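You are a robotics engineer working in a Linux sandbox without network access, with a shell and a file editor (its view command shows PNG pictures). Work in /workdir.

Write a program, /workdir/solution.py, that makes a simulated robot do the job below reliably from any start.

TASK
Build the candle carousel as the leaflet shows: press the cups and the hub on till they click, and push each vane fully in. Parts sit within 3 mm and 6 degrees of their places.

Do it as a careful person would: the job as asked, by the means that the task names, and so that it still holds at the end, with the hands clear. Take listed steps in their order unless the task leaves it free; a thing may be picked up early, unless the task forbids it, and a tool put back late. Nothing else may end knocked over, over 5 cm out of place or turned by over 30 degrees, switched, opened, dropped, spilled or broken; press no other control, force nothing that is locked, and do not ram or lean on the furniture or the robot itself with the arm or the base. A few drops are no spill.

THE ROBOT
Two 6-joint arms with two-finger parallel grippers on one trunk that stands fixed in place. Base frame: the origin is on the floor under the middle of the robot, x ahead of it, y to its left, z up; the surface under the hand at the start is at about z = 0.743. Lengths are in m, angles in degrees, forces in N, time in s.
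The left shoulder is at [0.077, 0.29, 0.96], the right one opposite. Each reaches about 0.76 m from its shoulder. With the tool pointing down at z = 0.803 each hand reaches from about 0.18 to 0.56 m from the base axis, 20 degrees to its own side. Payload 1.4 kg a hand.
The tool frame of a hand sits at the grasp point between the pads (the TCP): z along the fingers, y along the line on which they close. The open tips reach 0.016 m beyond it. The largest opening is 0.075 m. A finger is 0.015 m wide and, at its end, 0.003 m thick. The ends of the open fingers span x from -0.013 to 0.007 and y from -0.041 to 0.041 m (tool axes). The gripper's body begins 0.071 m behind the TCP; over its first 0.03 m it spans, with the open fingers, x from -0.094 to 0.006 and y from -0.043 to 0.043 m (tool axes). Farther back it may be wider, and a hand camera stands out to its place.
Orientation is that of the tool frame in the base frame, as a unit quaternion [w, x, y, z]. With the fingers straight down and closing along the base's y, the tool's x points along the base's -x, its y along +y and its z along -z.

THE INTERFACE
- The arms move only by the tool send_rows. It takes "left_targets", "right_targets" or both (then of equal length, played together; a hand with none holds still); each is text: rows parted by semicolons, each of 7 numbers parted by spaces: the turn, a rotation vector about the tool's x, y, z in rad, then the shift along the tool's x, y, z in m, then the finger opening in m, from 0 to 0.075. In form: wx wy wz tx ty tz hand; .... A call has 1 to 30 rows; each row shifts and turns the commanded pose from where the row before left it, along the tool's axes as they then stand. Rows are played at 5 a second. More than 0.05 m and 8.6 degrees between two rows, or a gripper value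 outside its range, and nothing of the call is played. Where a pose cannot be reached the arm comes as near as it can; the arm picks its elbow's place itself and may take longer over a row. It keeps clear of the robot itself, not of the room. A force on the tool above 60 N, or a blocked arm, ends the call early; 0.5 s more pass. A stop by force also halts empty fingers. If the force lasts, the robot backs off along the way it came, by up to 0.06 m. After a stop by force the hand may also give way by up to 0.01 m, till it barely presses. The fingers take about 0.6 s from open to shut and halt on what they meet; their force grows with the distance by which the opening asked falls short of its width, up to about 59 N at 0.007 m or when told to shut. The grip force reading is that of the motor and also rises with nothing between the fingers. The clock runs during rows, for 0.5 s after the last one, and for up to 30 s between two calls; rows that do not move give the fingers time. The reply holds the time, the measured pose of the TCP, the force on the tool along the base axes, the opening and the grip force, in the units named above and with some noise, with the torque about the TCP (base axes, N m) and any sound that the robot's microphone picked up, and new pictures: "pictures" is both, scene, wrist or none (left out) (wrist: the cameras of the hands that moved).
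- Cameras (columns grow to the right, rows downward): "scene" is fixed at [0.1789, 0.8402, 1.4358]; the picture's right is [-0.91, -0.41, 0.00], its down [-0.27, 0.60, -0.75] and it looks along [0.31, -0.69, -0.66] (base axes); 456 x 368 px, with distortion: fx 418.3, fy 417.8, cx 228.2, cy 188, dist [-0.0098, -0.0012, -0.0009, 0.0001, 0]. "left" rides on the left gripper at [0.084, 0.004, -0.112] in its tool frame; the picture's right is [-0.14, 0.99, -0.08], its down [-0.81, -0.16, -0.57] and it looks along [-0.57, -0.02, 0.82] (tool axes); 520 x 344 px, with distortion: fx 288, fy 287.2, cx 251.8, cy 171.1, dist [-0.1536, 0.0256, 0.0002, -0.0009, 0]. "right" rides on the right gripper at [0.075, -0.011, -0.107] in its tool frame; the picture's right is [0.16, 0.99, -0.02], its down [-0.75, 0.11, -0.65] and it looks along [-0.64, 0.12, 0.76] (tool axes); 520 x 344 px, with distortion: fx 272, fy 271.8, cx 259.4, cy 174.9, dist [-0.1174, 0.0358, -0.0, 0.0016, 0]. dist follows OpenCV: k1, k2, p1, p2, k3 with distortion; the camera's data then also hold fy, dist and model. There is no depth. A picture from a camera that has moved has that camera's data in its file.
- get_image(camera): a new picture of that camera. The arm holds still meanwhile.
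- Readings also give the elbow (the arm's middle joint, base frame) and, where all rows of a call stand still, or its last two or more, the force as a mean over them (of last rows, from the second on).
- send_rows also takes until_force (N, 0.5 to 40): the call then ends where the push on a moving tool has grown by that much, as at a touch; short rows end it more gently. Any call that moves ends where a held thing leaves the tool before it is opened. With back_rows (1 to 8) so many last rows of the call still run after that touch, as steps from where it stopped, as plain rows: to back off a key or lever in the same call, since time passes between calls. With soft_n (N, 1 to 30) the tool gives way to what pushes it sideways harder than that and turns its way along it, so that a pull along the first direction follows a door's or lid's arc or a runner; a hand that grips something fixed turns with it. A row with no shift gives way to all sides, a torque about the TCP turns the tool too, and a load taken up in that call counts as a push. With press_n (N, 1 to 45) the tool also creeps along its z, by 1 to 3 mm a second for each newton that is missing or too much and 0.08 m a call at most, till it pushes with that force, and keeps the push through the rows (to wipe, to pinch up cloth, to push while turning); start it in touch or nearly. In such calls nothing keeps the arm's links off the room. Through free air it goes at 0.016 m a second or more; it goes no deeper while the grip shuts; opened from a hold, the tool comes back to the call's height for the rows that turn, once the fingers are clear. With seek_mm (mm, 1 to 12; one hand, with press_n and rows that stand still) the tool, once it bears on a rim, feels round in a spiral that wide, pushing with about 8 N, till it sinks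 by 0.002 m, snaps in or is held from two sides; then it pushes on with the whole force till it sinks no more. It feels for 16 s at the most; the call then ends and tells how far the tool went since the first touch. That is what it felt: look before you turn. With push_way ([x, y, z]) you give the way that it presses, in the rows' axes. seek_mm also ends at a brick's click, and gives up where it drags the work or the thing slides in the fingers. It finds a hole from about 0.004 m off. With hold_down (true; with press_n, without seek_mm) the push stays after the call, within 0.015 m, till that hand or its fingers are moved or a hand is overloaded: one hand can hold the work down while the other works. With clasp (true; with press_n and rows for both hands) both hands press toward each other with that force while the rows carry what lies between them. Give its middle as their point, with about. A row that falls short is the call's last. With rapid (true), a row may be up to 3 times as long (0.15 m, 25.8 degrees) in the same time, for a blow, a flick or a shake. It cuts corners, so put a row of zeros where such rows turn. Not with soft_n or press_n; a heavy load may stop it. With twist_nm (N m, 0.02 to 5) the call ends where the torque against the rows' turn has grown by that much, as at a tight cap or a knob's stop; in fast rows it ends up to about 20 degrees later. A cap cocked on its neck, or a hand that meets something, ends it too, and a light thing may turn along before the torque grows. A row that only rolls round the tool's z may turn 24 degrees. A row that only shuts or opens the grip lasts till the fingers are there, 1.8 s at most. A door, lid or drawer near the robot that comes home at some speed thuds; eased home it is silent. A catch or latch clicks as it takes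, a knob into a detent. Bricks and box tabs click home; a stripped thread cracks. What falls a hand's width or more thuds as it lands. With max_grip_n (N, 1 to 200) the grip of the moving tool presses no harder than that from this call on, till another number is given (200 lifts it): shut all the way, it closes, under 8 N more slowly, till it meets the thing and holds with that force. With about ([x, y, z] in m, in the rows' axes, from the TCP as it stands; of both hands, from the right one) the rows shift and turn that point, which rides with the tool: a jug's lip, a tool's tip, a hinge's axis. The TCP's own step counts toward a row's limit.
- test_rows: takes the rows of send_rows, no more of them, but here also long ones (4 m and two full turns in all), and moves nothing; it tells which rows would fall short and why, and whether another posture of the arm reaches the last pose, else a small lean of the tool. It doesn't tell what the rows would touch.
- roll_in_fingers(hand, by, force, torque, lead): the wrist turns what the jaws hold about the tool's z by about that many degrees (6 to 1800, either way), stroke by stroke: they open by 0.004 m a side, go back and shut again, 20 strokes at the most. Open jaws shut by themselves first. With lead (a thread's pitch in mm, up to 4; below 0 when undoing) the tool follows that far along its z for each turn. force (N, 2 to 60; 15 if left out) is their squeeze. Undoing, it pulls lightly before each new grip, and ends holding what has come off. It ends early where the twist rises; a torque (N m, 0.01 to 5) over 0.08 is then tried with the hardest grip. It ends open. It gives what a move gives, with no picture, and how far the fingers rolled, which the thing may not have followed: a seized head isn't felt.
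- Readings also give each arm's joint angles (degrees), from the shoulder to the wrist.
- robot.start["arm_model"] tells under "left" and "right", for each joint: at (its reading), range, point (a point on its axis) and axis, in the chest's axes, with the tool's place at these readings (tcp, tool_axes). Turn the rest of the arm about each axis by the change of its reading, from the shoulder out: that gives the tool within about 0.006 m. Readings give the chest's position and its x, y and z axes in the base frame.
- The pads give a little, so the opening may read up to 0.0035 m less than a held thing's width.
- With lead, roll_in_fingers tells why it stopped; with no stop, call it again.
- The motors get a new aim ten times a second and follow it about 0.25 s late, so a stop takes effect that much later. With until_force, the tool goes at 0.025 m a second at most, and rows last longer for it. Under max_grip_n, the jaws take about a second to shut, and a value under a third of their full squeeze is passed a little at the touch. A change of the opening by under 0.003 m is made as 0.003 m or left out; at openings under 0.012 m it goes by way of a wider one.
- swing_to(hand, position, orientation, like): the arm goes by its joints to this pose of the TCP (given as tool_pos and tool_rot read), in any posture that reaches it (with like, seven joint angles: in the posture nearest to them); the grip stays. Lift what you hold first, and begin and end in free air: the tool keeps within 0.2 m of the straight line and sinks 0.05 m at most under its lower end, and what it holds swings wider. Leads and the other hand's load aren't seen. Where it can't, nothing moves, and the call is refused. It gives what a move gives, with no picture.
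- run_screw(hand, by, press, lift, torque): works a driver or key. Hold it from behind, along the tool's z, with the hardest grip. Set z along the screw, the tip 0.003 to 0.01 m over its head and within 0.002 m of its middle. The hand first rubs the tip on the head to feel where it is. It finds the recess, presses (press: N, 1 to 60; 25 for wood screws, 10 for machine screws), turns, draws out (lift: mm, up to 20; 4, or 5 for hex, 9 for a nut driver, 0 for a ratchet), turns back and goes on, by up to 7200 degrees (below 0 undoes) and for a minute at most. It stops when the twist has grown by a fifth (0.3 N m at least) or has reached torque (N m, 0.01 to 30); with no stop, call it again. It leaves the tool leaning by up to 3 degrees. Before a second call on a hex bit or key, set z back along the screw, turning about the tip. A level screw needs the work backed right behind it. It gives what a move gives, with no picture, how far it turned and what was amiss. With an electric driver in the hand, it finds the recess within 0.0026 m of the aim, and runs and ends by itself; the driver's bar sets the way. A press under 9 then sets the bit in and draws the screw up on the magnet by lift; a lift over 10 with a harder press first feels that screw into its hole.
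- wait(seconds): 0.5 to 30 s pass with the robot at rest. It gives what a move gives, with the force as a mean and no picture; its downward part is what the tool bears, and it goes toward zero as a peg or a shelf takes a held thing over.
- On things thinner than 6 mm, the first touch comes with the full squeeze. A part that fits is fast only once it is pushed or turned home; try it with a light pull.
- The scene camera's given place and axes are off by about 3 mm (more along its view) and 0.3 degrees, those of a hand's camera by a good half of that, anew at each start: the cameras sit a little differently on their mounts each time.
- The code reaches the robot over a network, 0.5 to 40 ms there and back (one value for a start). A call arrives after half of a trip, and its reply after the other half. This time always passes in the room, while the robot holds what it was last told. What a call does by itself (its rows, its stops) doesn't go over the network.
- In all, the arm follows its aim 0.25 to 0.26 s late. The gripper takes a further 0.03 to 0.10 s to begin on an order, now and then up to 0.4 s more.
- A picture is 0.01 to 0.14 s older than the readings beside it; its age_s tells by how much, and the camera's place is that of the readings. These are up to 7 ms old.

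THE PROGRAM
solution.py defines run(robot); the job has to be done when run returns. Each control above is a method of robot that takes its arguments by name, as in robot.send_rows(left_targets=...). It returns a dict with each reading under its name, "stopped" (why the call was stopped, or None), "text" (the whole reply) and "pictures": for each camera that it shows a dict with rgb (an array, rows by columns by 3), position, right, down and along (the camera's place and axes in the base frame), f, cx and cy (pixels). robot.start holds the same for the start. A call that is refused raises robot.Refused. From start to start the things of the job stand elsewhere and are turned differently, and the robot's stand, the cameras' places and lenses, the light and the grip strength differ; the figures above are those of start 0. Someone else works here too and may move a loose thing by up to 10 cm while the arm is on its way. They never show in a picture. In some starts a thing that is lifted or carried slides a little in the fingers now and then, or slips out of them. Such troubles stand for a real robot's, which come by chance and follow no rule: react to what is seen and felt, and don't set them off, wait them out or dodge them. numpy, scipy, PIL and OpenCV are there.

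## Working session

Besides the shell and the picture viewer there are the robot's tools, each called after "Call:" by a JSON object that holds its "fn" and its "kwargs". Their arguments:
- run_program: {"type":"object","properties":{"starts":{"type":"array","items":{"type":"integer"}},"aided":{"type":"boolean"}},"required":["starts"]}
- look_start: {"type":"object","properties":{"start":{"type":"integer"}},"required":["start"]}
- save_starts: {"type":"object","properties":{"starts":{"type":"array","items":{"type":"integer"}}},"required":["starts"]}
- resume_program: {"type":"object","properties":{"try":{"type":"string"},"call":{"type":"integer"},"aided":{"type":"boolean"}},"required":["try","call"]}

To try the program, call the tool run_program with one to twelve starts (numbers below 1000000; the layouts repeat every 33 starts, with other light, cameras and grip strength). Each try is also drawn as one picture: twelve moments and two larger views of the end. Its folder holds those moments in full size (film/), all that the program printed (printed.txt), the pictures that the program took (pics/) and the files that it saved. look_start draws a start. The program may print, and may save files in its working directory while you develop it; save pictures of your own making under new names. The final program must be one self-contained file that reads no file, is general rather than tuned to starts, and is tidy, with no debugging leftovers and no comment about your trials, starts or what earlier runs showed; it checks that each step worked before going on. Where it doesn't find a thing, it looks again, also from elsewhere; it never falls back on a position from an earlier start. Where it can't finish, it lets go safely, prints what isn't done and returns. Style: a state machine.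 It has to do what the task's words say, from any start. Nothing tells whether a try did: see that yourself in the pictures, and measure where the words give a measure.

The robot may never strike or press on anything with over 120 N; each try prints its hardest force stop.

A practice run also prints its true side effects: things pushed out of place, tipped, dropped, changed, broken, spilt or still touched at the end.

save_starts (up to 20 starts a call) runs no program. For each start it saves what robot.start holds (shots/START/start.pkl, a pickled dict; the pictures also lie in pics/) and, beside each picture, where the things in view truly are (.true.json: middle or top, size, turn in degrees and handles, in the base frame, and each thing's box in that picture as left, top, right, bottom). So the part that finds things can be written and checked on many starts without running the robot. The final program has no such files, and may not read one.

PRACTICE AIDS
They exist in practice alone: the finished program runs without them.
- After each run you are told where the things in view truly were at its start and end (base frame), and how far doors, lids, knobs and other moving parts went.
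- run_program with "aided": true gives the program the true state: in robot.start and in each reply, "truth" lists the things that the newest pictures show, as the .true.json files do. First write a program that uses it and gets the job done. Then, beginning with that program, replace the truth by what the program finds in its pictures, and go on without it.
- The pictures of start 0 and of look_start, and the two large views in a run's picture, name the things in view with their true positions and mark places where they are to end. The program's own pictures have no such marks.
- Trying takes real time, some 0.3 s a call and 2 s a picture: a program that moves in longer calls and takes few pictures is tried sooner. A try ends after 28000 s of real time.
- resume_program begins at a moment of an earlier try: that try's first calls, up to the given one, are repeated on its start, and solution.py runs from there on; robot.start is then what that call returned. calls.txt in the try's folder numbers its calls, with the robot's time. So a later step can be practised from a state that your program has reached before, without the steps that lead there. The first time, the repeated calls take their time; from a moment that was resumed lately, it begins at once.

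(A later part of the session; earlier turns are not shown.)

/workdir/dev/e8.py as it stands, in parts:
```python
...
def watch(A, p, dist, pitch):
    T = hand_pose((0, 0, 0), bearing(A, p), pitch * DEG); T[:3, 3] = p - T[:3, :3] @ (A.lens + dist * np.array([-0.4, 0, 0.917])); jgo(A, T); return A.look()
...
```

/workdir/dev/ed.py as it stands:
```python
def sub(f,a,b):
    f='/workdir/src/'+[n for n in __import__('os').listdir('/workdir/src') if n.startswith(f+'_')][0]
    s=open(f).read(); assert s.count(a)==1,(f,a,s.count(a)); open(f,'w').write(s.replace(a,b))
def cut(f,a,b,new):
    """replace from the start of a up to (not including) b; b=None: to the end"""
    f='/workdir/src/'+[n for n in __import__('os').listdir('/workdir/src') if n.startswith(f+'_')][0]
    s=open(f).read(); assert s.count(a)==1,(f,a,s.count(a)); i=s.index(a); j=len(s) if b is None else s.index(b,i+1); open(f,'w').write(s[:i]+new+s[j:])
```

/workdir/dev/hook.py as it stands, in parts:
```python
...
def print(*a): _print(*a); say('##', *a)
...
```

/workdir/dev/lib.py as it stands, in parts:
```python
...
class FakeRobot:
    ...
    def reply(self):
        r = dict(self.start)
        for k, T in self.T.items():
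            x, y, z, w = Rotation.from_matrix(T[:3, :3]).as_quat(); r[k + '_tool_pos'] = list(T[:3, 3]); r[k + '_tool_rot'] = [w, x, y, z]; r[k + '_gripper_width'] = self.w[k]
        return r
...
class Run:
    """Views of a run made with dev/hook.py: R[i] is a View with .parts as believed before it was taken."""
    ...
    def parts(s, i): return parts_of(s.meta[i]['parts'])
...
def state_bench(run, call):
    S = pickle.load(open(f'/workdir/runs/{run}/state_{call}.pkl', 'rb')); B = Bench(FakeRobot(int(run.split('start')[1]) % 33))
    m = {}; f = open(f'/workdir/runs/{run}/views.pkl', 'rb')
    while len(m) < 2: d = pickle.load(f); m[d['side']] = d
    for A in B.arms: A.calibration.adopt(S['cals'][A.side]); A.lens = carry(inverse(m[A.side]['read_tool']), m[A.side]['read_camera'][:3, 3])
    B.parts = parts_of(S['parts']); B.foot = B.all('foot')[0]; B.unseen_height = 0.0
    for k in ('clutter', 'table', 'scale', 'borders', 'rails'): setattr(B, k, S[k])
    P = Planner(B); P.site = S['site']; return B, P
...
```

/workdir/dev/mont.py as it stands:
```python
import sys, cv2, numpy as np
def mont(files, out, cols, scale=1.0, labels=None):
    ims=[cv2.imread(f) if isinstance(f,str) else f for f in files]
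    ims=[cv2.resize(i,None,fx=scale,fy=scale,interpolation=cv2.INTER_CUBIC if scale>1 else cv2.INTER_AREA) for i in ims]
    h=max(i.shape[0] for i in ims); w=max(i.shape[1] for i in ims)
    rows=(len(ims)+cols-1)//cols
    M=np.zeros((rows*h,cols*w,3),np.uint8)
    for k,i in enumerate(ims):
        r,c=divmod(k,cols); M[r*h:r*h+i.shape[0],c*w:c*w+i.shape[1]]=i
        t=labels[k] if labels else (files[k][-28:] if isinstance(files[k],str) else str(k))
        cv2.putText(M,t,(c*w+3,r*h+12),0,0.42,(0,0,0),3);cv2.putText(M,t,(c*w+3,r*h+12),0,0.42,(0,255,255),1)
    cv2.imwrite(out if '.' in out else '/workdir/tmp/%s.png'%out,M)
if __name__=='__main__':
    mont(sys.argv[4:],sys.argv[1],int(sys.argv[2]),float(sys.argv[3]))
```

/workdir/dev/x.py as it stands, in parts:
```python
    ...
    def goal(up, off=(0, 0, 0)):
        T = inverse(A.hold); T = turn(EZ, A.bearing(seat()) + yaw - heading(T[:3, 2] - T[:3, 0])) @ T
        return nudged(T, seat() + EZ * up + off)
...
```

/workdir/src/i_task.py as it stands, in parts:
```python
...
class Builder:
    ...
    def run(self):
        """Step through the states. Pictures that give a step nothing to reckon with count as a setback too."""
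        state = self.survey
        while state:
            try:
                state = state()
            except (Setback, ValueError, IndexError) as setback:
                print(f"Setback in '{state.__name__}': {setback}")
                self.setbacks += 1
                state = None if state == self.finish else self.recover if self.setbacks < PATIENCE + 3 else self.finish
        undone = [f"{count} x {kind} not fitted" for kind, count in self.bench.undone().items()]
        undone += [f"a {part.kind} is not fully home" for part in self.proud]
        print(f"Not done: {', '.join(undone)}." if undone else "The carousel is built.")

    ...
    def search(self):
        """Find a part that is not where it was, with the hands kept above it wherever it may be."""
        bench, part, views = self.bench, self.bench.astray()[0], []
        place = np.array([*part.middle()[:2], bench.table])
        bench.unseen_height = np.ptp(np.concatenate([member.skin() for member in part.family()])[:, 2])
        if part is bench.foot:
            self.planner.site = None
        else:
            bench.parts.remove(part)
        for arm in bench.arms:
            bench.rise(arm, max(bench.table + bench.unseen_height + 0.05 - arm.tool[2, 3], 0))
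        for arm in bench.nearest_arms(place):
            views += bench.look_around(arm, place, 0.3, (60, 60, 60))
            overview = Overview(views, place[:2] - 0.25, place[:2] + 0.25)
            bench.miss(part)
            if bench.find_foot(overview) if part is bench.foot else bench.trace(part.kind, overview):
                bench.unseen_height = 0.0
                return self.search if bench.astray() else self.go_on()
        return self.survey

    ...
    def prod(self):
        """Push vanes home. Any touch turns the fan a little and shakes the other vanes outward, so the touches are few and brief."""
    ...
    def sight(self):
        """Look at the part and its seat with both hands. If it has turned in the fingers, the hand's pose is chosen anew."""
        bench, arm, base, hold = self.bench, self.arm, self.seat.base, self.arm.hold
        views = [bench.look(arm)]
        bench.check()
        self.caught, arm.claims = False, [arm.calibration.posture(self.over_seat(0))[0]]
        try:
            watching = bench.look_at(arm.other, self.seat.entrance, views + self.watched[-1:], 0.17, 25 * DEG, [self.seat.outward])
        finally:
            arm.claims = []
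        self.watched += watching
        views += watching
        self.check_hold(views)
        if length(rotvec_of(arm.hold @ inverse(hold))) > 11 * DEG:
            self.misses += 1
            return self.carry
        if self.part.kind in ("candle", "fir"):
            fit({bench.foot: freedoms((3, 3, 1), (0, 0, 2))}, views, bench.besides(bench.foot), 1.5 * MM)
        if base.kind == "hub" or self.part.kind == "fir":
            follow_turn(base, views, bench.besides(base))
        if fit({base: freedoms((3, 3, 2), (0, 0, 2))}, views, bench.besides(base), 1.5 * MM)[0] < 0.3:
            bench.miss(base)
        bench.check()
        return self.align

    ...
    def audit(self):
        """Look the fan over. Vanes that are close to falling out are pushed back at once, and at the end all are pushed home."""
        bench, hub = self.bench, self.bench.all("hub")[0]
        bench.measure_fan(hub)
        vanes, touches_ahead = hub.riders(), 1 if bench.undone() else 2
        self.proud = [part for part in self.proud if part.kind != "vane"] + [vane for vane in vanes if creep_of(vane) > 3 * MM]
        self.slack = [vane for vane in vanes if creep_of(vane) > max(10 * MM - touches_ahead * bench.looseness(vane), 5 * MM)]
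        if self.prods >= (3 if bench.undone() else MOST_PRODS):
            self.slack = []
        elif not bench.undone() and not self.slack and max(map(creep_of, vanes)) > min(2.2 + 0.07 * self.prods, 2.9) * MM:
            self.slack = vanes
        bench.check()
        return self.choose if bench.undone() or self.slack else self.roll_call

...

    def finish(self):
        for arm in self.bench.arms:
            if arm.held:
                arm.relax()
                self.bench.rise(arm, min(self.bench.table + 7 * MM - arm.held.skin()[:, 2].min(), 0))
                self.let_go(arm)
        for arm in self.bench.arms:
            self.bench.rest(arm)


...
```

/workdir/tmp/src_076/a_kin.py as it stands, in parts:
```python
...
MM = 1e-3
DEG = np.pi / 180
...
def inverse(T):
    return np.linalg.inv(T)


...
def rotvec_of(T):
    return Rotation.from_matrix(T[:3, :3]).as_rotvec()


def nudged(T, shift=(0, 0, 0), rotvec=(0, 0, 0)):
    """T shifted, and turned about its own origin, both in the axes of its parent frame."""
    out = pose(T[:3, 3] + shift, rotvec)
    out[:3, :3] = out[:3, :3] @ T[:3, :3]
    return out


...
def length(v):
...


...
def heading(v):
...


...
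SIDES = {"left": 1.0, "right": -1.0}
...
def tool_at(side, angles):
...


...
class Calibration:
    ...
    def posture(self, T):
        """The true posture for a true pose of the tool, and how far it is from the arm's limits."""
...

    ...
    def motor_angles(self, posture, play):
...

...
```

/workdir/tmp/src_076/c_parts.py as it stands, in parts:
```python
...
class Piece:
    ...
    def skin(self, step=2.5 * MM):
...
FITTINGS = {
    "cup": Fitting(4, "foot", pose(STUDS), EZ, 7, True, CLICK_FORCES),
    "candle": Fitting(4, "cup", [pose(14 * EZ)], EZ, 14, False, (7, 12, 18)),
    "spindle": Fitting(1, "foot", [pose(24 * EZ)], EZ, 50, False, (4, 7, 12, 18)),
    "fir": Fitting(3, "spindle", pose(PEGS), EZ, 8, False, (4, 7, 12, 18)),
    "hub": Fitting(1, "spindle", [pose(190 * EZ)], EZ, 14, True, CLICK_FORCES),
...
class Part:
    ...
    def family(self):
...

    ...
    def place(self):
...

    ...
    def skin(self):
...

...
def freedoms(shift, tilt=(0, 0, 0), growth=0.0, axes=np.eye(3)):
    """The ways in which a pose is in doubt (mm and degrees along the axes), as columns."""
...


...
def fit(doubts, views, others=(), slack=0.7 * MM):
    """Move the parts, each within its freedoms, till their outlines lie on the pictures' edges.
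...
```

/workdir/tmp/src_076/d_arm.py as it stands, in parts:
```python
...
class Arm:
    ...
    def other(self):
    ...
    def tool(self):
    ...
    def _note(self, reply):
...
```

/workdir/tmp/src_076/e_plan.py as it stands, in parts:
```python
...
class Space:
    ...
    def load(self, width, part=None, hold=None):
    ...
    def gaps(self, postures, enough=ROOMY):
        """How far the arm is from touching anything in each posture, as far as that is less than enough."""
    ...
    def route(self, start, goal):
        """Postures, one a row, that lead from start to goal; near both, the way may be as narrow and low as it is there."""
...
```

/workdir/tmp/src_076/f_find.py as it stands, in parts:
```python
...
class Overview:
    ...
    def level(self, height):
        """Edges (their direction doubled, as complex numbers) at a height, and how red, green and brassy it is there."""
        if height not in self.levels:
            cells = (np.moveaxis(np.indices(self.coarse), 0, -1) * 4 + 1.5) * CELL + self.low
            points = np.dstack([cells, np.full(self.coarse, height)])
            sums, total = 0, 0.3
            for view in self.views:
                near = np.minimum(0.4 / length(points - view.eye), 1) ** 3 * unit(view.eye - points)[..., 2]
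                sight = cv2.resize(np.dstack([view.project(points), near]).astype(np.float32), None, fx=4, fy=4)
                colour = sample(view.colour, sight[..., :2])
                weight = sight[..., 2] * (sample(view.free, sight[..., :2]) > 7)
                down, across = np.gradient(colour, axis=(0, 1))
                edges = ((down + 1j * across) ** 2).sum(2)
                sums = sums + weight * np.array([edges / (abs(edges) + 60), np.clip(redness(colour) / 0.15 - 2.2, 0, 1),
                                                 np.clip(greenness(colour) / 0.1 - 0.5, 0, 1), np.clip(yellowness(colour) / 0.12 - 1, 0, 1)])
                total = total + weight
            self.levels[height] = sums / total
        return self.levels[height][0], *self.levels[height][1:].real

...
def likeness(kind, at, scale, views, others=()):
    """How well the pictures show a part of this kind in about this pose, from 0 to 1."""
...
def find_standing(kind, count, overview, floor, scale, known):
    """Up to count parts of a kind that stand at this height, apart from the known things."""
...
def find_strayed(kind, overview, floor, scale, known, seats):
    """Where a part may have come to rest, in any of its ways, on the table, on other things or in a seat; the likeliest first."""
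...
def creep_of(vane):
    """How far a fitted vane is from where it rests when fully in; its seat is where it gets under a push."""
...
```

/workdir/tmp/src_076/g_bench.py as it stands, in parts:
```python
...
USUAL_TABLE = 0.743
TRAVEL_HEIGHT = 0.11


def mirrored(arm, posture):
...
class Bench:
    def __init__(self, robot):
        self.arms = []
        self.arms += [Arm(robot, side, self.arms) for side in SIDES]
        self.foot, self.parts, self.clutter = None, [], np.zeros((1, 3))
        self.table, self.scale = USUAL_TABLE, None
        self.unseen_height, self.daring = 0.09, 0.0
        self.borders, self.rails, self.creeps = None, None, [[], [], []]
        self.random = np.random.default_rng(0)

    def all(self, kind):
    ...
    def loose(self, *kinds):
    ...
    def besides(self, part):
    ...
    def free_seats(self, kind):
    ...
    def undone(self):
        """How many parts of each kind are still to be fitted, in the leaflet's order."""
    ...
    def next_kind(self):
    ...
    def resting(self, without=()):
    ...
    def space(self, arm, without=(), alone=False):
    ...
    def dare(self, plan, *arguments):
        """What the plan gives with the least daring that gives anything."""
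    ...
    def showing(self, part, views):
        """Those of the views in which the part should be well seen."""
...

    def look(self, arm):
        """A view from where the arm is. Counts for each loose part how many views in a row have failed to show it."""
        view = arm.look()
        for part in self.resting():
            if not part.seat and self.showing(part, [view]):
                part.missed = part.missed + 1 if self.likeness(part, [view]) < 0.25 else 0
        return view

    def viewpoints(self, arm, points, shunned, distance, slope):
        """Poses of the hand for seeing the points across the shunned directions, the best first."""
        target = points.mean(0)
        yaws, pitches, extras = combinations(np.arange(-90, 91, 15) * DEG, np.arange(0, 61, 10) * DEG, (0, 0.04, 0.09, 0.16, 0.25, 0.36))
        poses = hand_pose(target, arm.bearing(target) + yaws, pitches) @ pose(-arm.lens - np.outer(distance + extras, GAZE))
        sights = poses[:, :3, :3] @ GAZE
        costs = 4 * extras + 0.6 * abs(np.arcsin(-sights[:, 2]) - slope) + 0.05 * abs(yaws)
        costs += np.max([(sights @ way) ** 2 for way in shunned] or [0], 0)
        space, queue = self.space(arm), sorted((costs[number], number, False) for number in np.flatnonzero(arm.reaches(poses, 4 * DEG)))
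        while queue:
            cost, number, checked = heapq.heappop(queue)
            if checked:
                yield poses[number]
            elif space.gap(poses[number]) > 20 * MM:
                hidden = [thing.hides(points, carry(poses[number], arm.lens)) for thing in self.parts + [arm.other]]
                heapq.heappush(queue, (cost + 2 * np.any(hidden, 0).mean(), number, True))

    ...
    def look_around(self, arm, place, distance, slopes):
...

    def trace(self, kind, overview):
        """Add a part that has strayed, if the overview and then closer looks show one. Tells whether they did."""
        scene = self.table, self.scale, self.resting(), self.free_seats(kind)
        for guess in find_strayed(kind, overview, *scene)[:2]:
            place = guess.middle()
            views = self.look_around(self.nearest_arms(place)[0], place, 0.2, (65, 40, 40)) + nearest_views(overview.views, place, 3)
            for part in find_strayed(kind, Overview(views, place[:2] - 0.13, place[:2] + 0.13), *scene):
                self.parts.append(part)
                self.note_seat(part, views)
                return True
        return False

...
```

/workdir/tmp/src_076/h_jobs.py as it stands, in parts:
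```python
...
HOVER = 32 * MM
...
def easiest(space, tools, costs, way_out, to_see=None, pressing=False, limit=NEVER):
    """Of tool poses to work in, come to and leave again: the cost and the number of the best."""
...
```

```bash
cd /workdir/dev && cat > _e.py <<'EOF'
from ed import *
sub('f', "            sums, total = 0, 0.3\n", "            sums, total = np.zeros((4, *(4 * self.coarse))), 0.3\n")
sub('g', '''    def look(self, arm):
''', '''    def bears_out(self, view, part):
        """Whether the view shows the part where it should be, or plainly shows something that it carries."""
        return self.likeness(part, [view]) >= 0.25 or any(
            self.likeness(rider, self.showing(rider, [view])) > 0.6 for rider in part.family()[1:])

    def look(self, arm):
''')
sub('g', "part.missed = part.missed + 1 if self.likeness(part, [view]) < 0.25 else 0", "part.missed = 0 if self.bears_out(view, part) else part.missed + 1")
sub('g', '''    def trace(self, kind, overview):
''', '''    def look_over(self, arm, place, height):
        """Views of a place near which a thing of this height may stand. The arms go lower than its top only if they have to."""
        for self.unseen_height in sorted({min(height, limit) for limit in (height, 0.16, UNSEEN_HEIGHT)}, reverse=True):
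            with contextlib.suppress(NoWay):
                views = self.look_around(arm, place, 0.3, (60, 60, 60))
                if views:
                    return views
        return []

    def trace(self, kind, overview):
''')
sub('g', "TRAVEL_HEIGHT = 0.11\n", "TRAVEL_HEIGHT = 0.11\nUNSEEN_HEIGHT = 0.09\n")
sub('g', "self.unseen_height, self.daring = 0.09, 0.0", "self.unseen_height, self.daring = UNSEEN_HEIGHT, 0.0")
sub('i', "        bench.unseen_height = np.ptp(np.concatenate([member.skin() for member in part.family()])[:, 2])\n",
         "        height = bench.unseen_height = np.ptp(np.concatenate([member.skin() for member in part.family()])[:, 2])\n")
sub('i', "max(bench.table + bench.unseen_height + 0.05 - arm.tool[2, 3], 0)", "max(bench.table + height + 0.05 - arm.tool[2, 3], 0)")
sub('i', "            views += bench.look_around(arm, place, 0.3, (60, 60, 60))\n", "            views += bench.look_over(arm, place, height)\n")
sub('i', "except (Setback, ValueError, IndexError) as setback:", "except (Setback, ValueError, IndexError, TypeError) as setback:")
sub('i', '''        if self.part.kind in ("candle", "fir"):
            fit({bench.foot: freedoms((3, 3, 1), (0, 0, 2))}, views, bench.besides(bench.foot), 1.5 * MM)
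''', '''        if base.kind == "hub" and not bench.showing(base, views):
            return self.align
        if self.part.kind in ("candle", "fir"):
            fit({bench.foot: freedoms((3, 3, 1), (0, 0, 2))}, views, bench.besides(bench.foot), 1.5 * MM)
''')
sub('i', '''        elif not bench.undone() and not self.slack and max(map(creep_of, vanes)) > min(2.2 + 0.07 * self.prods, 2.9) * MM:
            self.slack = vanes
''', '''        elif not bench.undone() and max(map(creep_of, vanes)) > (2.2 + 0.07 * self.prods) * MM:
            self.slack = [vane for vane in vanes if any(abs(vane.seat.outward @ other.seat.outward) > 0.9 for other in self.slack)] or vanes
''')
sub('i', '''        """Look the fan over. Vanes that are close to falling out are pushed back at once, and at the end all are pushed home."""
''', '''        """Look the fan over. Vanes that are close to falling out are pushed back at once.

        At the end all are pushed home, each together with the opposite one, which its push would shake out.
        """
''')
sub('i', '''    def finish(self):
''', '''    def finish(self):
        self.bench.unseen_height = min(self.bench.unseen_height, UNSEEN_HEIGHT)
''')
EOF
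python _e.py && cat > _t.py <<'EOF'
from lib import *
R = Run('077_start324'); B, P = state_bench('077_start324', 2406)
for i in (553, 554):
    v = R[i]; B.parts = R.parts(i); B.foot = B.all('foot')[0]; B.arms_, B.arms = B.arms, []
    t = time.time(); print(i, B.likeness(B.foot, [v]), B.bears_out(v, B.foot), time.time() - t)
    for d in ((0.03, 0), (0, 0.03), (-0.05, 0.02), (0.02, -0.08), (0.012, 0.01)):
        old = B.foot.pose; B.foot.pose = nudged(old, np.array([*d, 0])); t = time.time()
        print('   moved', d, bool(B.showing(B.foot, [v])), B.bears_out(v, B.foot), np.array([B.likeness(r, B.showing(r, [v])) for r in B.foot.family()]).max(), round(time.time() - t, 1)); B.foot.pose = old
    B.arms = B.arms_
O = Overview([], np.array([0.2, -0.2]), np.array([0.7, 0.3]))
print(find_standing('foot', 1, O, B.table, B.scale, []), find_strayed('vane', O, B.table, B.scale, B.resting(), []), find_strayed('cup', O, B.table, B.scale, B.resting(), []))
# 315: why no watching view, and whether the search gets views
R = Run('077_start315'); B, P = state_bench('077_start315', 1315)
v = R[308]; B.parts = R.parts(308); B.foot = B.all('foot')[0]
L = [a for a in B.arms if a.side == 'left'][0]; Rr = L.other
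def put(A, T):
    A.robot.T[A.side] = tool_at(A.side, A.calibration.motor_angles(A.calibration.posture(T)[0], np.zeros(6))); A._note(A.robot.reply()); A.aim = A.read_tool; A.adrift = False
put(L, v.tool); put(Rr, v.other[0]); L.robot.w['left'] = L.width = v.width; L.opening = 0.0
vane = min(B.loose('vane'), key=lambda p: length(p.place - v.tool[:3, 3])); L.held, L.hold = vane, inverse(L.tool) @ vane.pose
seat = min(B.free_seats('vane'), key=lambda s: length(s.mouth - vane.place)); print('seat', seat.mouth, seat.outward, 'tool', L.tool[:3, 3])
L.claims = [L.calibration.posture(seat.pose @ inverse(L.hold))[0]]
pts = np.atleast_2d(seat.entrance); vp = list(B.viewpoints(Rr, pts, [seat.outward], 0.17, 25 * DEG)); print('viewpoints', len(vp), 'start gap', B.space(Rr).gaps([Rr.posture]))
for at in vp[0:30:10]:
    t = time.time()
    try: B.space(Rr).route(Rr.posture, Rr.calibration.posture(at)[0]); print('ok', at[:3, 3], time.time() - t)
    except NoWay: print('noway', at[:3, 3], time.time() - t)
L.claims = []
B.look = lambda arm: v
t = time.time(); h = np.ptp(np.concatenate([m.skin() for m in B.foot.family()])[:, 2]); print(h, len(B.look_over(Rr, np.array([*B.foot.place[:2], B.table]), h)), B.unseen_height, time.time() - t)
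EOF
OMP_NUM_THREADS=1 timeout 200 python _t.py
```

```text
553 0.131041991590164 True 0.1628890037536621
   moved (0.03, 0) True False 0.5971452325358936 0.5
   moved (0, 0.03) True False 0.3307192741204474 0.5
   moved (-0.05, 0.02) True False 0.30455097347010474 0.5
   moved (0.02, -0.08) False False 0.31587886605831256 0.5
   moved (0.012, 0.01) True True 0.65243018651111 0.4
554 0.19710155827735595 True 0.1861264705657959
   moved (0.03, 0) True False 0.5125019922922656 0.5
   moved (0, 0.03) True False 0.3682817810131406 0.6
   moved (-0.05, 0.02) True False 0.2789589830868208 0.6
   moved (0.02, -0.08) False False 0.21809268448557137 0.4
   moved (0.012, 0.01) True True 0.8091623535280364 0.5
[] [] []
seat [ 0.42 -0.08  0.99] [-0.62 -0.79 -0.  ] tool [ 0.34 -0.17  1.  ]
viewpoints 0 start gap [0.03]
0.28475251050268935 3 0.16 3.275132656097412
```

```bash
cd /workdir/dev && cat > _t.py <<'EOF'
import re, glob, pickle, numpy as np
rows = []
for d in sorted(glob.glob('/workdir/runs/07[0-7]_start*')):
    try: T = open(d + '/dev.txt').read()
    except OSError: continue
    M = []; f = open(d + '/views.pkl', 'rb')
    while True:
        try: M.append(pickle.load(f))
        except Exception: break
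    for m in re.finditer(r'fit sight \[([\d, ]+)\] (hub|spindle) ([\d.]+)', T):
        n = [int(x) for x in m.group(1).split(',')]
        if max(n) >= len(M): continue
        v = M[n[0]]; s = 1 if v['side'] == 'left' else -1
        rows.append((round(s * v['tool'][1, 3], 3), round(v['tool'][0, 3], 3), m.group(2), len(n), float(m.group(3)), d[-12:]))
rows.sort()
print(len(rows))
for r in rows:
    if r[0] < -0.03 or r[3] < 2: print(r)
EOF
OMP_NUM_THREADS=1 timeout 100 python _t.py; grep -n "^def seating" -A32 ../src/h_jobs.py
```

```text
128
(np.float64(-0.206), np.float64(0.256), 'hub', 1, 0.54, '077_start312')
(np.float64(-0.189), np.float64(0.25), 'hub', 2, 0.81, '077_start345')
(np.float64(-0.169), np.float64(0.335), 'hub', 1, 0.0, '077_start315')
(np.float64(-0.167), np.float64(0.333), 'hub', 1, 0.48, '077_start315')
(np.float64(-0.157), np.float64(0.33), 'hub', 2, 0.91, '077_start321')
(np.float64(-0.15), np.float64(0.317), 'hub', 2, 0.9, '077_start318')
(np.float64(-0.141), np.float64(0.237), 'hub', 2, 0.88, '077_start312')
(np.float64(-0.136), np.float64(0.299), 'hub', 2, 0.92, '077_start313')
(np.float64(-0.134), np.float64(0.358), 'hub', 2, 0.94, '077_start323')
(np.float64(-0.126), np.float64(0.333), 'hub', 2, 0.88, '077_start319')
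(np.float64(-0.124), np.float64(0.329), 'hub', 2, 0.9, '077_start319')
(np.float64(-0.123), np.float64(0.326), 'hub', 2, 0.92, '077_start319')
(np.float64(-0.116), np.float64(0.268), 'hub', 2, 0.84, '077_start320')
(np.float64(-0.111), np.float64(0.268), 'hub', 2, 0.82, '077_start320')
(np.float64(-0.11), np.float64(0.266), 'hub', 2, 0.89, '077_start320')
(np.float64(-0.107), np.float64(0.26), 'hub', 2, 0.93, '077_start320')
(np.float64(-0.106), np.float64(0.259), 'hub', 2, 0.93, '077_start320')
(np.float64(-0.097), np.float64(0.264), 'hub', 2, 0.86, '077_start314')
(np.float64(-0.09), np.float64(0.363), 'spindle', 2, 0.89, '077_start345')
(np.float64(-0.088), np.float64(0.364), 'spindle', 2, 0.92, '077_start312')
(np.float64(-0.085), np.float64(0.401), 'spindle', 2, 0.86, '077_start315')
(np.float64(-0.083), np.float64(0.37), 'spindle', 2, 0.86, '077_start312')
(np.float64(-0.08), np.float64(0.382), 'spindle', 2, 0.89, '077_start345')
(np.float64(-0.079), np.float64(0.244), 'hub', 2, 0.9, '077_start320')
(np.float64(-0.069), np.float64(0.256), 'hub', 2, 0.93, '077_start316')
(np.float64(-0.068), np.float64(0.253), 'hub', 2, 0.9, '077_start345')
(np.float64(-0.067), np.float64(0.393), 'spindle', 2, 0.89, '077_start316')
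(np.float64(-0.059), np.float64(0.254), 'hub', 2, 0.93, '077_start314')
(np.float64(-0.059), np.float64(0.274), 'hub', 2, 0.95, '077_start315')
(np.float64(-0.051), np.float64(0.291), 'hub', 2, 0.92, '077_start319')
(np.float64(-0.047), np.float64(0.448), 'spindle', 2, 0.92, '077_start314')
(np.float64(-0.045), np.float64(0.262), 'hub', 2, 0.96, '077_start312')
(np.float64(-0.042), np.float64(0.284), 'hub', 2, 0.73, '077_start318')
(np.float64(-0.036), np.float64(0.269), 'hub', 2, 0.74, '077_start316')
161:def seating(space, seat, grips, limit=NEVER):
162-    """The best of the grips for bringing a part onto a seat: cost, grip, and the part's turn on the seat."""
163-    grips, spins = [grip for grip in grips if grip.cost < NEVER] or grips, spins_of(seat.kind)
164-    tools = np.concatenate([nudged(seat.pose, 3 * MM * EZ * (not seat.base)) @ spins @ grip.tool for grip in grips])
165-    shut = ROOT_SKIN[ROOT_SKIN[:, 2] < -20 * MM] + EY * min(grip.width for grip in grips) / 2
166-    space.load(max(grip.opening for grip in grips)).add(np.r_[shut, shut * (1, -1, 1)])
167-    cost, number = easiest(space, tools, np.repeat([grip.cost for grip in grips], len(spins)), seat.outward * (seat.depth + HOVER),
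168-                           seat.entrance, bool(seat.base) and FITTINGS[seat.kind].clicks, limit)
169-    return cost, grips[number // len(spins)], spins[number % len(spins)]
170-
171-
172-def cheapest(options):
173-    cost, choice = min(options, key=lambda option: option[0], default=(NEVER, None))
174-    return choice if cost < NEVER else None
175-
176-
177-class Planner:
178-    def __init__(self, bench):
179-        self.bench, self.site, self.whim = bench, None, 0.0
180-
181-    def varied(self, grips):
182-        """After setbacks the costs are shaken, so that the same thing is not tried again and again."""
183-        return [grip._replace(cost=grip.cost + self.whim * self.bench.random.random()) for grip in grips]
184-
185-    def pickings(self, arm, part, at=None, without=(), spare=()):
186-        """Each grip, turned round the part as suits the arm best, with the cost of taking the part that way."""
187-        space, spins, found = self.bench.space(arm, [part, *without], True), spins_of(part.kind), []
188-        at = part.pose if at is None else at
189-        for grip in self.varied([*grips_of(part.kind, part.scale), *spare]):
190-            tools, slips = at @ spins @ grip.tool, grip.squeeze == TAPER_SQUEEZE and (tilt_of(at) > 20 * DEG or self.whim > 0.25)
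191-            cost, number = easiest(space.load(grip.opening), tools, grip.cost + 2 * abs(tools[:, 2, 1]) + NEVER * slips, 20 * MM * EZ)
192-            found.append(grip._replace(tool=spins[number] @ grip.tool, cost=cost))
193-        return found
```

```bash
cd /workdir/dev && cat > _e.py <<'EOF'
from ed import *
sub('h', '''    """The best of the grips for bringing a part onto a seat: cost, grip, and the part's turn on the seat."""
''', '''    """The best of the grips for bringing a part onto a seat: cost, grip, and the part's turn on the seat.

    An arm that reaches far across leaves the other one no room to watch.
    """
''')
sub('h', '''    cost, number = easiest(space, tools, np.repeat([grip.cost for grip in grips], len(spins)), seat.outward * (seat.depth + HOVER),
                           seat.entrance, bool(seat.base) and FITTINGS[seat.kind].clicks, limit)
''', '''    way_out = seat.outward * (seat.depth + HOVER)
    across = -SIDES[space.arm.side] * (tools[:, 1, 3] + way_out[1]) * bool(seat.base)
    costs = np.repeat([grip.cost for grip in grips], len(spins)) + np.interp(across, (0.15, 0.18), (0, 4))
    cost, number = easiest(space, tools, costs, way_out, seat.entrance, bool(seat.base) and FITTINGS[seat.kind].clicks, limit)
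''')
EOF
python _e.py && cat > _t.py <<'EOF'
from lib import *
import re
def show(j):
    if j is None: return None
    G = j.goal.pose if j.manner == 'carry' else j.goal[1] if j.manner == 'rake' else j.goal
    return j.manner, j.arm.side, j.part.kind, G[:3, 3] * 1000, round(rotvec_of(G @ inverse(j.part.pose))[2] / DEG)
for run in ('077_start315', '077_start312'):
    T = open(f'/workdir/runs/{run}/dev.txt').read()
    L = re.findall(r'choose t\d+ c(\d+) (JOB (?:carry|twirl) \w+ (?:vane|hub).*)', T)
    for c, l in L[-4:] if '315' in run else L[:7]:
        B, P = state_bench(run, int(c)); t = time.time()
        print(run, c, l[:90], '\n      ->', show(B.dare(P.next_job, B.next_kind())), round(time.time() - t, 1), flush=True)
# audit choice on the last state of 324
B, P = state_bench('077_start324', 2406); b = Builder(B.arms[0].robot); b.bench, b.planner = B, P; B.measure_fan = lambda hub: None; B.creeps = [[.003] * 4] * 3
for b.prods in (3, 16, 24):
    print(b.audit().__name__, [round(heading(v.seat.outward) / DEG) for v in b.slack], np.array([creep_of(v) for v in B.all('vane')]) * 1000)
    if b.slack: print([[(p.arm.side, round(heading(p.vane.seat.outward) / DEG)) for p in t] for t in P.prod(b.slack).goal])
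EOF
OMP_NUM_THREADS=1 timeout 200 python _t.py
```

```text
077_start315 1178 JOB twirl right hub [441.7 -48.1 977.7] -> [441.7 -48.1 977.7] turn -30 pitch 29 cost 0.0 
      -> ('twirl', 'right', 'hub', array([441.75, -48.13, 977.69]), -45) 0.6
077_start315 1213 JOB carry left vane [476.2 304.2 763.6] -> [431.1 -61.6 992.5] pitch 0 cost -0.1 
      -> ('twirl', 'right', 'hub', array([441.7 , -48.67, 977.6 ]), -15) 0.5
077_start315 1281 JOB twirl right hub [442.2 -48.7 977.4] -> [442.2 -48.7 977.4] turn -60 pitch 29 cost 0.0 
      -> ('twirl', 'right', 'hub', array([442.15, -48.75, 977.45]), -75) 0.8
077_start315 1315 JOB carry left vane [538.7 433.2 764. ] -> [431.5 -61.2 992.5] pitch 0 cost -0.3 
      -> ('twirl', 'right', 'hub', array([441.87, -48.17, 977.62]), -15) 0.6
077_start312 869 JOB carry right hub [333.6 101.8 747.9] -> [ 394.6 -124.7  969.4] pitch 29 cost 0.0 
      -> ('carry', 'right', 'hub', array([ 394.55, -124.67,  969.38]), -148) 0.2
077_start312 924 JOB carry left vane [528.6 224.8 762.4] -> [ 380.6 -119.   985.7] pitch 8 cost -0.3 
      -> ('carry', 'left', 'vane', array([ 380.56, -118.97,  985.73]), -116) 0.2
077_start312 1009 JOB carry left vane [465.2 223.2 762.6] -> [ 380.7 -135.5  984.9] pitch 0 cost -0.2 
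      -> ('twirl', 'right', 'hub', array([ 394.39, -126.73,  970.31]), -30) 0.6
077_start312 1124 JOB twirl right hub [ 395.2 -126.3  970. ] -> [ 395.2 -126.3  970. ] turn 45 pitch 29 cost 
      -> ('twirl', 'right', 'hub', array([ 395.15, -126.27,  969.97]), 45) 0.6
077_start312 1224 JOB carry left vane [490.5 222.1 760.9] -> [ 384.1 -115.   984.7] pitch 24 cost 0.6 
      -> ('carry', 'left', 'vane', array([ 384.05, -114.99,  984.73]), -121) 0.1
077_start312 1273 JOB carry right vane [386.1  53.9 747.6] -> [ 389.9 -142.3  985.3] pitch 0 cost 0.1 
      -> ('carry', 'right', 'vane', array([ 389.87, -142.28,  985.3 ]), 107) 0.1
077_start312 1510 JOB carry right vane [ 522.4 -362.   746.4] -> [ 397.5 -136.1  983.7] pitch 8 cost 0.1 
      -> ('carry', 'right', 'vane', array([ 397.52, -136.09,  983.71]), 75) 0.1
choose [-45, 135] [4.48 3.49 1.65 6.1  4.22 1.6 ]
[[('left', 135), ('right', -45)]]
choose [-45, 135] [4.48 3.49 1.65 6.1  4.22 1.6 ]
[[('left', 135), ('right', -45)]]
roll_call [] [4.48 3.49 1.65 6.1  4.22 1.6 ]
```

```bash
cd /workdir/dev && cat > _e.py <<'EOF'
from ed import *
sub('h', "(tools[:, 1, 3] + way_out[1]) * bool(seat.base)\n", "(tools[:, 1, 3] + way_out[1]) * bool(seat.base and seat.kind == \"vane\")\n")
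sub('h', "An arm that reaches far across leaves the other one no room to watch.", "An arm that reaches far across with a vane leaves the other one no room to watch.")
EOF
python _e.py && OMP_NUM_THREADS=1 timeout 100 python _t.py | head -8 && cd .. && cat src/*.py > solution.py && rm -rf tmp/src_078 && cp -r src tmp/src_078 && cp solution.py tmp/solution_078.py && md5sum solution.py && python -c "import solution" && (python -m pyflakes solution.py 2>&1 | head); awk 'length > 150' solution.py | wc -l; grep -nE "open\(|pickle|truth|dev\.txt" solution.py; diff tmp/solution_075.py solution.py
```

```text
077_start315 1178 JOB twirl right hub [441.7 -48.1 977.7] -> [441.7 -48.1 977.7] turn -30 pitch 29 cost 0.0 
      -> ('twirl', 'right', 'hub', array([441.75, -48.13, 977.69]), -45) 0.6
077_start315 1213 JOB carry left vane [476.2 304.2 763.6] -> [431.1 -61.6 992.5] pitch 0 cost -0.1 
      -> ('twirl', 'right', 'hub', array([441.7 , -48.67, 977.6 ]), -15) 0.5
077_start315 1281 JOB twirl right hub [442.2 -48.7 977.4] -> [442.2 -48.7 977.4] turn -60 pitch 29 cost 0.0 
      -> ('twirl', 'right', 'hub', array([442.15, -48.75, 977.45]), -75) 0.8
077_start315 1315 JOB carry left vane [538.7 433.2 764. ] -> [431.5 -61.2 992.5] pitch 0 cost -0.3 
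      -> ('twirl', 'right', 'hub', array([441.87, -48.17, 977.62]), -15) 0.6
01a8e9d7def3c10743e2eb9704a7d661  solution.py
python3.13: No module named pyflakes
0
504c504,505
< Fitting = namedtuple("Fitting", "count base places outward depth clicks")
---
> Fitting = namedtuple("Fitting", "count base places outward depth clicks forces")
> CLICK_FORCES = (5, 12, 20, 28, 35, 42, 48, 54)
506,511c507,512
<     "cup": Fitting(4, "foot", pose(STUDS), EZ, 7, True),
<     "candle": Fitting(4, "cup", [pose(14 * EZ)], EZ, 14, False),
<     "spindle": Fitting(1, "foot", [pose(24 * EZ)], EZ, 50, False),
<     "fir": Fitting(3, "spindle", pose(PEGS), EZ, 8, False),
<     "hub": Fitting(1, "spindle", [pose(190 * EZ)], EZ, 14, True),
<     "vane": Fitting(6, "hub", SLOTS @ pose(-20.4 * EX), EX, 20.4, False),
---
>     "cup": Fitting(4, "foot", pose(STUDS), EZ, 7, True, CLICK_FORCES),
>     "candle": Fitting(4, "cup", [pose(14 * EZ)], EZ, 14, False, (7, 12, 18)),
>     "spindle": Fitting(1, "foot", [pose(24 * EZ)], EZ, 50, False, (4, 7, 12, 18)),
>     "fir": Fitting(3, "spindle", pose(PEGS), EZ, 8, False, (4, 7, 12, 18)),
>     "hub": Fitting(1, "spindle", [pose(190 * EZ)], EZ, 14, True, CLICK_FORCES),
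>     "vane": Fitting(6, "hub", SLOTS @ pose(-20.4 * EX), EX, 20.4, False, ()),
1106c1107
<             sums, total = 0, 0.3
---
>             sums, total = np.zeros((4, *(4 * self.coarse))), 0.3
1299a1301
> UNSEEN_HEIGHT = 0.09
1316c1318
<         self.unseen_height, self.daring = 0.09, 0.0
---
>         self.unseen_height, self.daring = UNSEEN_HEIGHT, 0.0
1388a1391,1395
>     def bears_out(self, view, part):
>         """Whether the view shows the part where it should be, or plainly shows something that it carries."""
>         return self.likeness(part, [view]) >= 0.25 or any(
>             self.likeness(rider, self.showing(rider, [view])) > 0.6 for rider in part.family()[1:])
> 
1394c1401
<                 part.missed = part.missed + 1 if self.likeness(part, [view]) < 0.25 else 0
---
>                 part.missed = 0 if self.bears_out(view, part) else part.missed + 1
1468a1476,1484
>     def look_over(self, arm, place, height):
>         """Views of a place near which a thing of this height may stand. The arms go lower than its top only if they have to."""
>         for self.unseen_height in sorted({min(height, limit) for limit in (height, 0.16, UNSEEN_HEIGHT)}, reverse=True):
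>             with contextlib.suppress(NoWay):
>                 views = self.look_around(arm, place, 0.3, (60, 60, 60))
>                 if views:
>                     return views
>         return []
> 
1721c1737,1740
<     """The best of the grips for bringing a part onto a seat: cost, grip, and the part's turn on the seat."""
---
>     """The best of the grips for bringing a part onto a seat: cost, grip, and the part's turn on the seat.
> 
>     An arm that reaches far across with a vane leaves the other one no room to watch.
>     """
1726,1727c1745,1748
<     cost, number = easiest(space, tools, np.repeat([grip.cost for grip in grips], len(spins)), seat.outward * (seat.depth + HOVER),
<                            seat.entrance, bool(seat.base) and FITTINGS[seat.kind].clicks, limit)
---
>     way_out = seat.outward * (seat.depth + HOVER)
>     across = -SIDES[space.arm.side] * (tools[:, 1, 3] + way_out[1]) * bool(seat.base and seat.kind == "vane")
>     costs = np.repeat([grip.cost for grip in grips], len(spins)) + np.interp(across, (0.15, 0.18), (0, 4))
>     cost, number = easiest(space, tools, costs, way_out, seat.entrance, bool(seat.base) and FITTINGS[seat.kind].clicks, limit)
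2006c2027
<             except (Setback, ValueError, IndexError) as setback:
---
>             except (Setback, ValueError, IndexError, TypeError) as setback:
2042c2063
<         bench.unseen_height = np.ptp(np.concatenate([member.skin() for member in part.family()])[:, 2])
---
>         height = bench.unseen_height = np.ptp(np.concatenate([member.skin() for member in part.family()])[:, 2])
2048c2069
<             bench.rise(arm, max(bench.table + bench.unseen_height + 0.05 - arm.tool[2, 3], 0))
---
>             bench.rise(arm, max(bench.table + height + 0.05 - arm.tool[2, 3], 0))
2050c2071
<             views += bench.look_around(arm, place, 0.3, (60, 60, 60))
---
>             views += bench.look_over(arm, place, height)
2230c2251,2252
<         bench, arm, base = self.bench, self.arm, self.seat.base
---
>         """Look at the part and its seat with both hands. If it has turned in the fingers, the hand's pose is chosen anew."""
>         bench, arm, base, hold = self.bench, self.arm, self.seat.base, self.arm.hold
2240a2263,2267
>         if length(rotvec_of(arm.hold @ inverse(hold))) > 11 * DEG:
>             self.misses += 1
>             return self.carry
>         if base.kind == "hub" and not bench.showing(base, views):
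>             return self.align
2349c2376
<         for force in (5, 12, 20, 28, 35, 42, 48, 54) if FITTINGS[self.part.kind].clicks else (4, 7, 12, 18):
---
>         for force in FITTINGS[self.part.kind].forces:
2444c2471,2474
<         """Look the fan over. Vanes that are close to falling out are pushed back at once, and at the end all are pushed home."""
---
>         """Look the fan over. Vanes that are close to falling out are pushed back at once.
> 
>         At the end all are pushed home, each together with the opposite one, which its push would shake out.
>         """
2452,2453c2482,2483
<         elif not bench.undone() and not self.slack and max(map(creep_of, vanes)) > min(2.2 + 0.07 * self.prods, 2.9) * MM:
<             self.slack = vanes
---
>         elif not bench.undone() and max(map(creep_of, vanes)) > (2.2 + 0.07 * self.prods) * MM:
>             self.slack = [vane for vane in vanes if any(abs(vane.seat.outward @ other.seat.outward) > 0.9 for other in self.slack)] or vanes
2492a2523
>         self.bench.unseen_height = min(self.bench.unseen_height, UNSEEN_HEIGHT)
Traceback (most recent call last):
  File "/workdir/dev/_t.py", line 12, in <module>
    print(run, c, l[:90], '\n      ->', show(B.dare(P.next_job, B.next_kind())), round(time.time() - t, 1), flush=True)
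    ~~~~~^^^^^^^^^^^^^^^^^^^^^^^^^^^^^^^^^^^^^^^^^^^^^^^^^^^^^^^^^^^^^^^^^^^^^^^^^^^^^^^^^^^^^^^^^^^^^^^^^^^^^^^^^^^^^^
BrokenPipeError: [Errno 32] Broken pipe
Exception ignored on flushing sys.stdout:
BrokenPipeError: [Errno 32] Broken pipe
```

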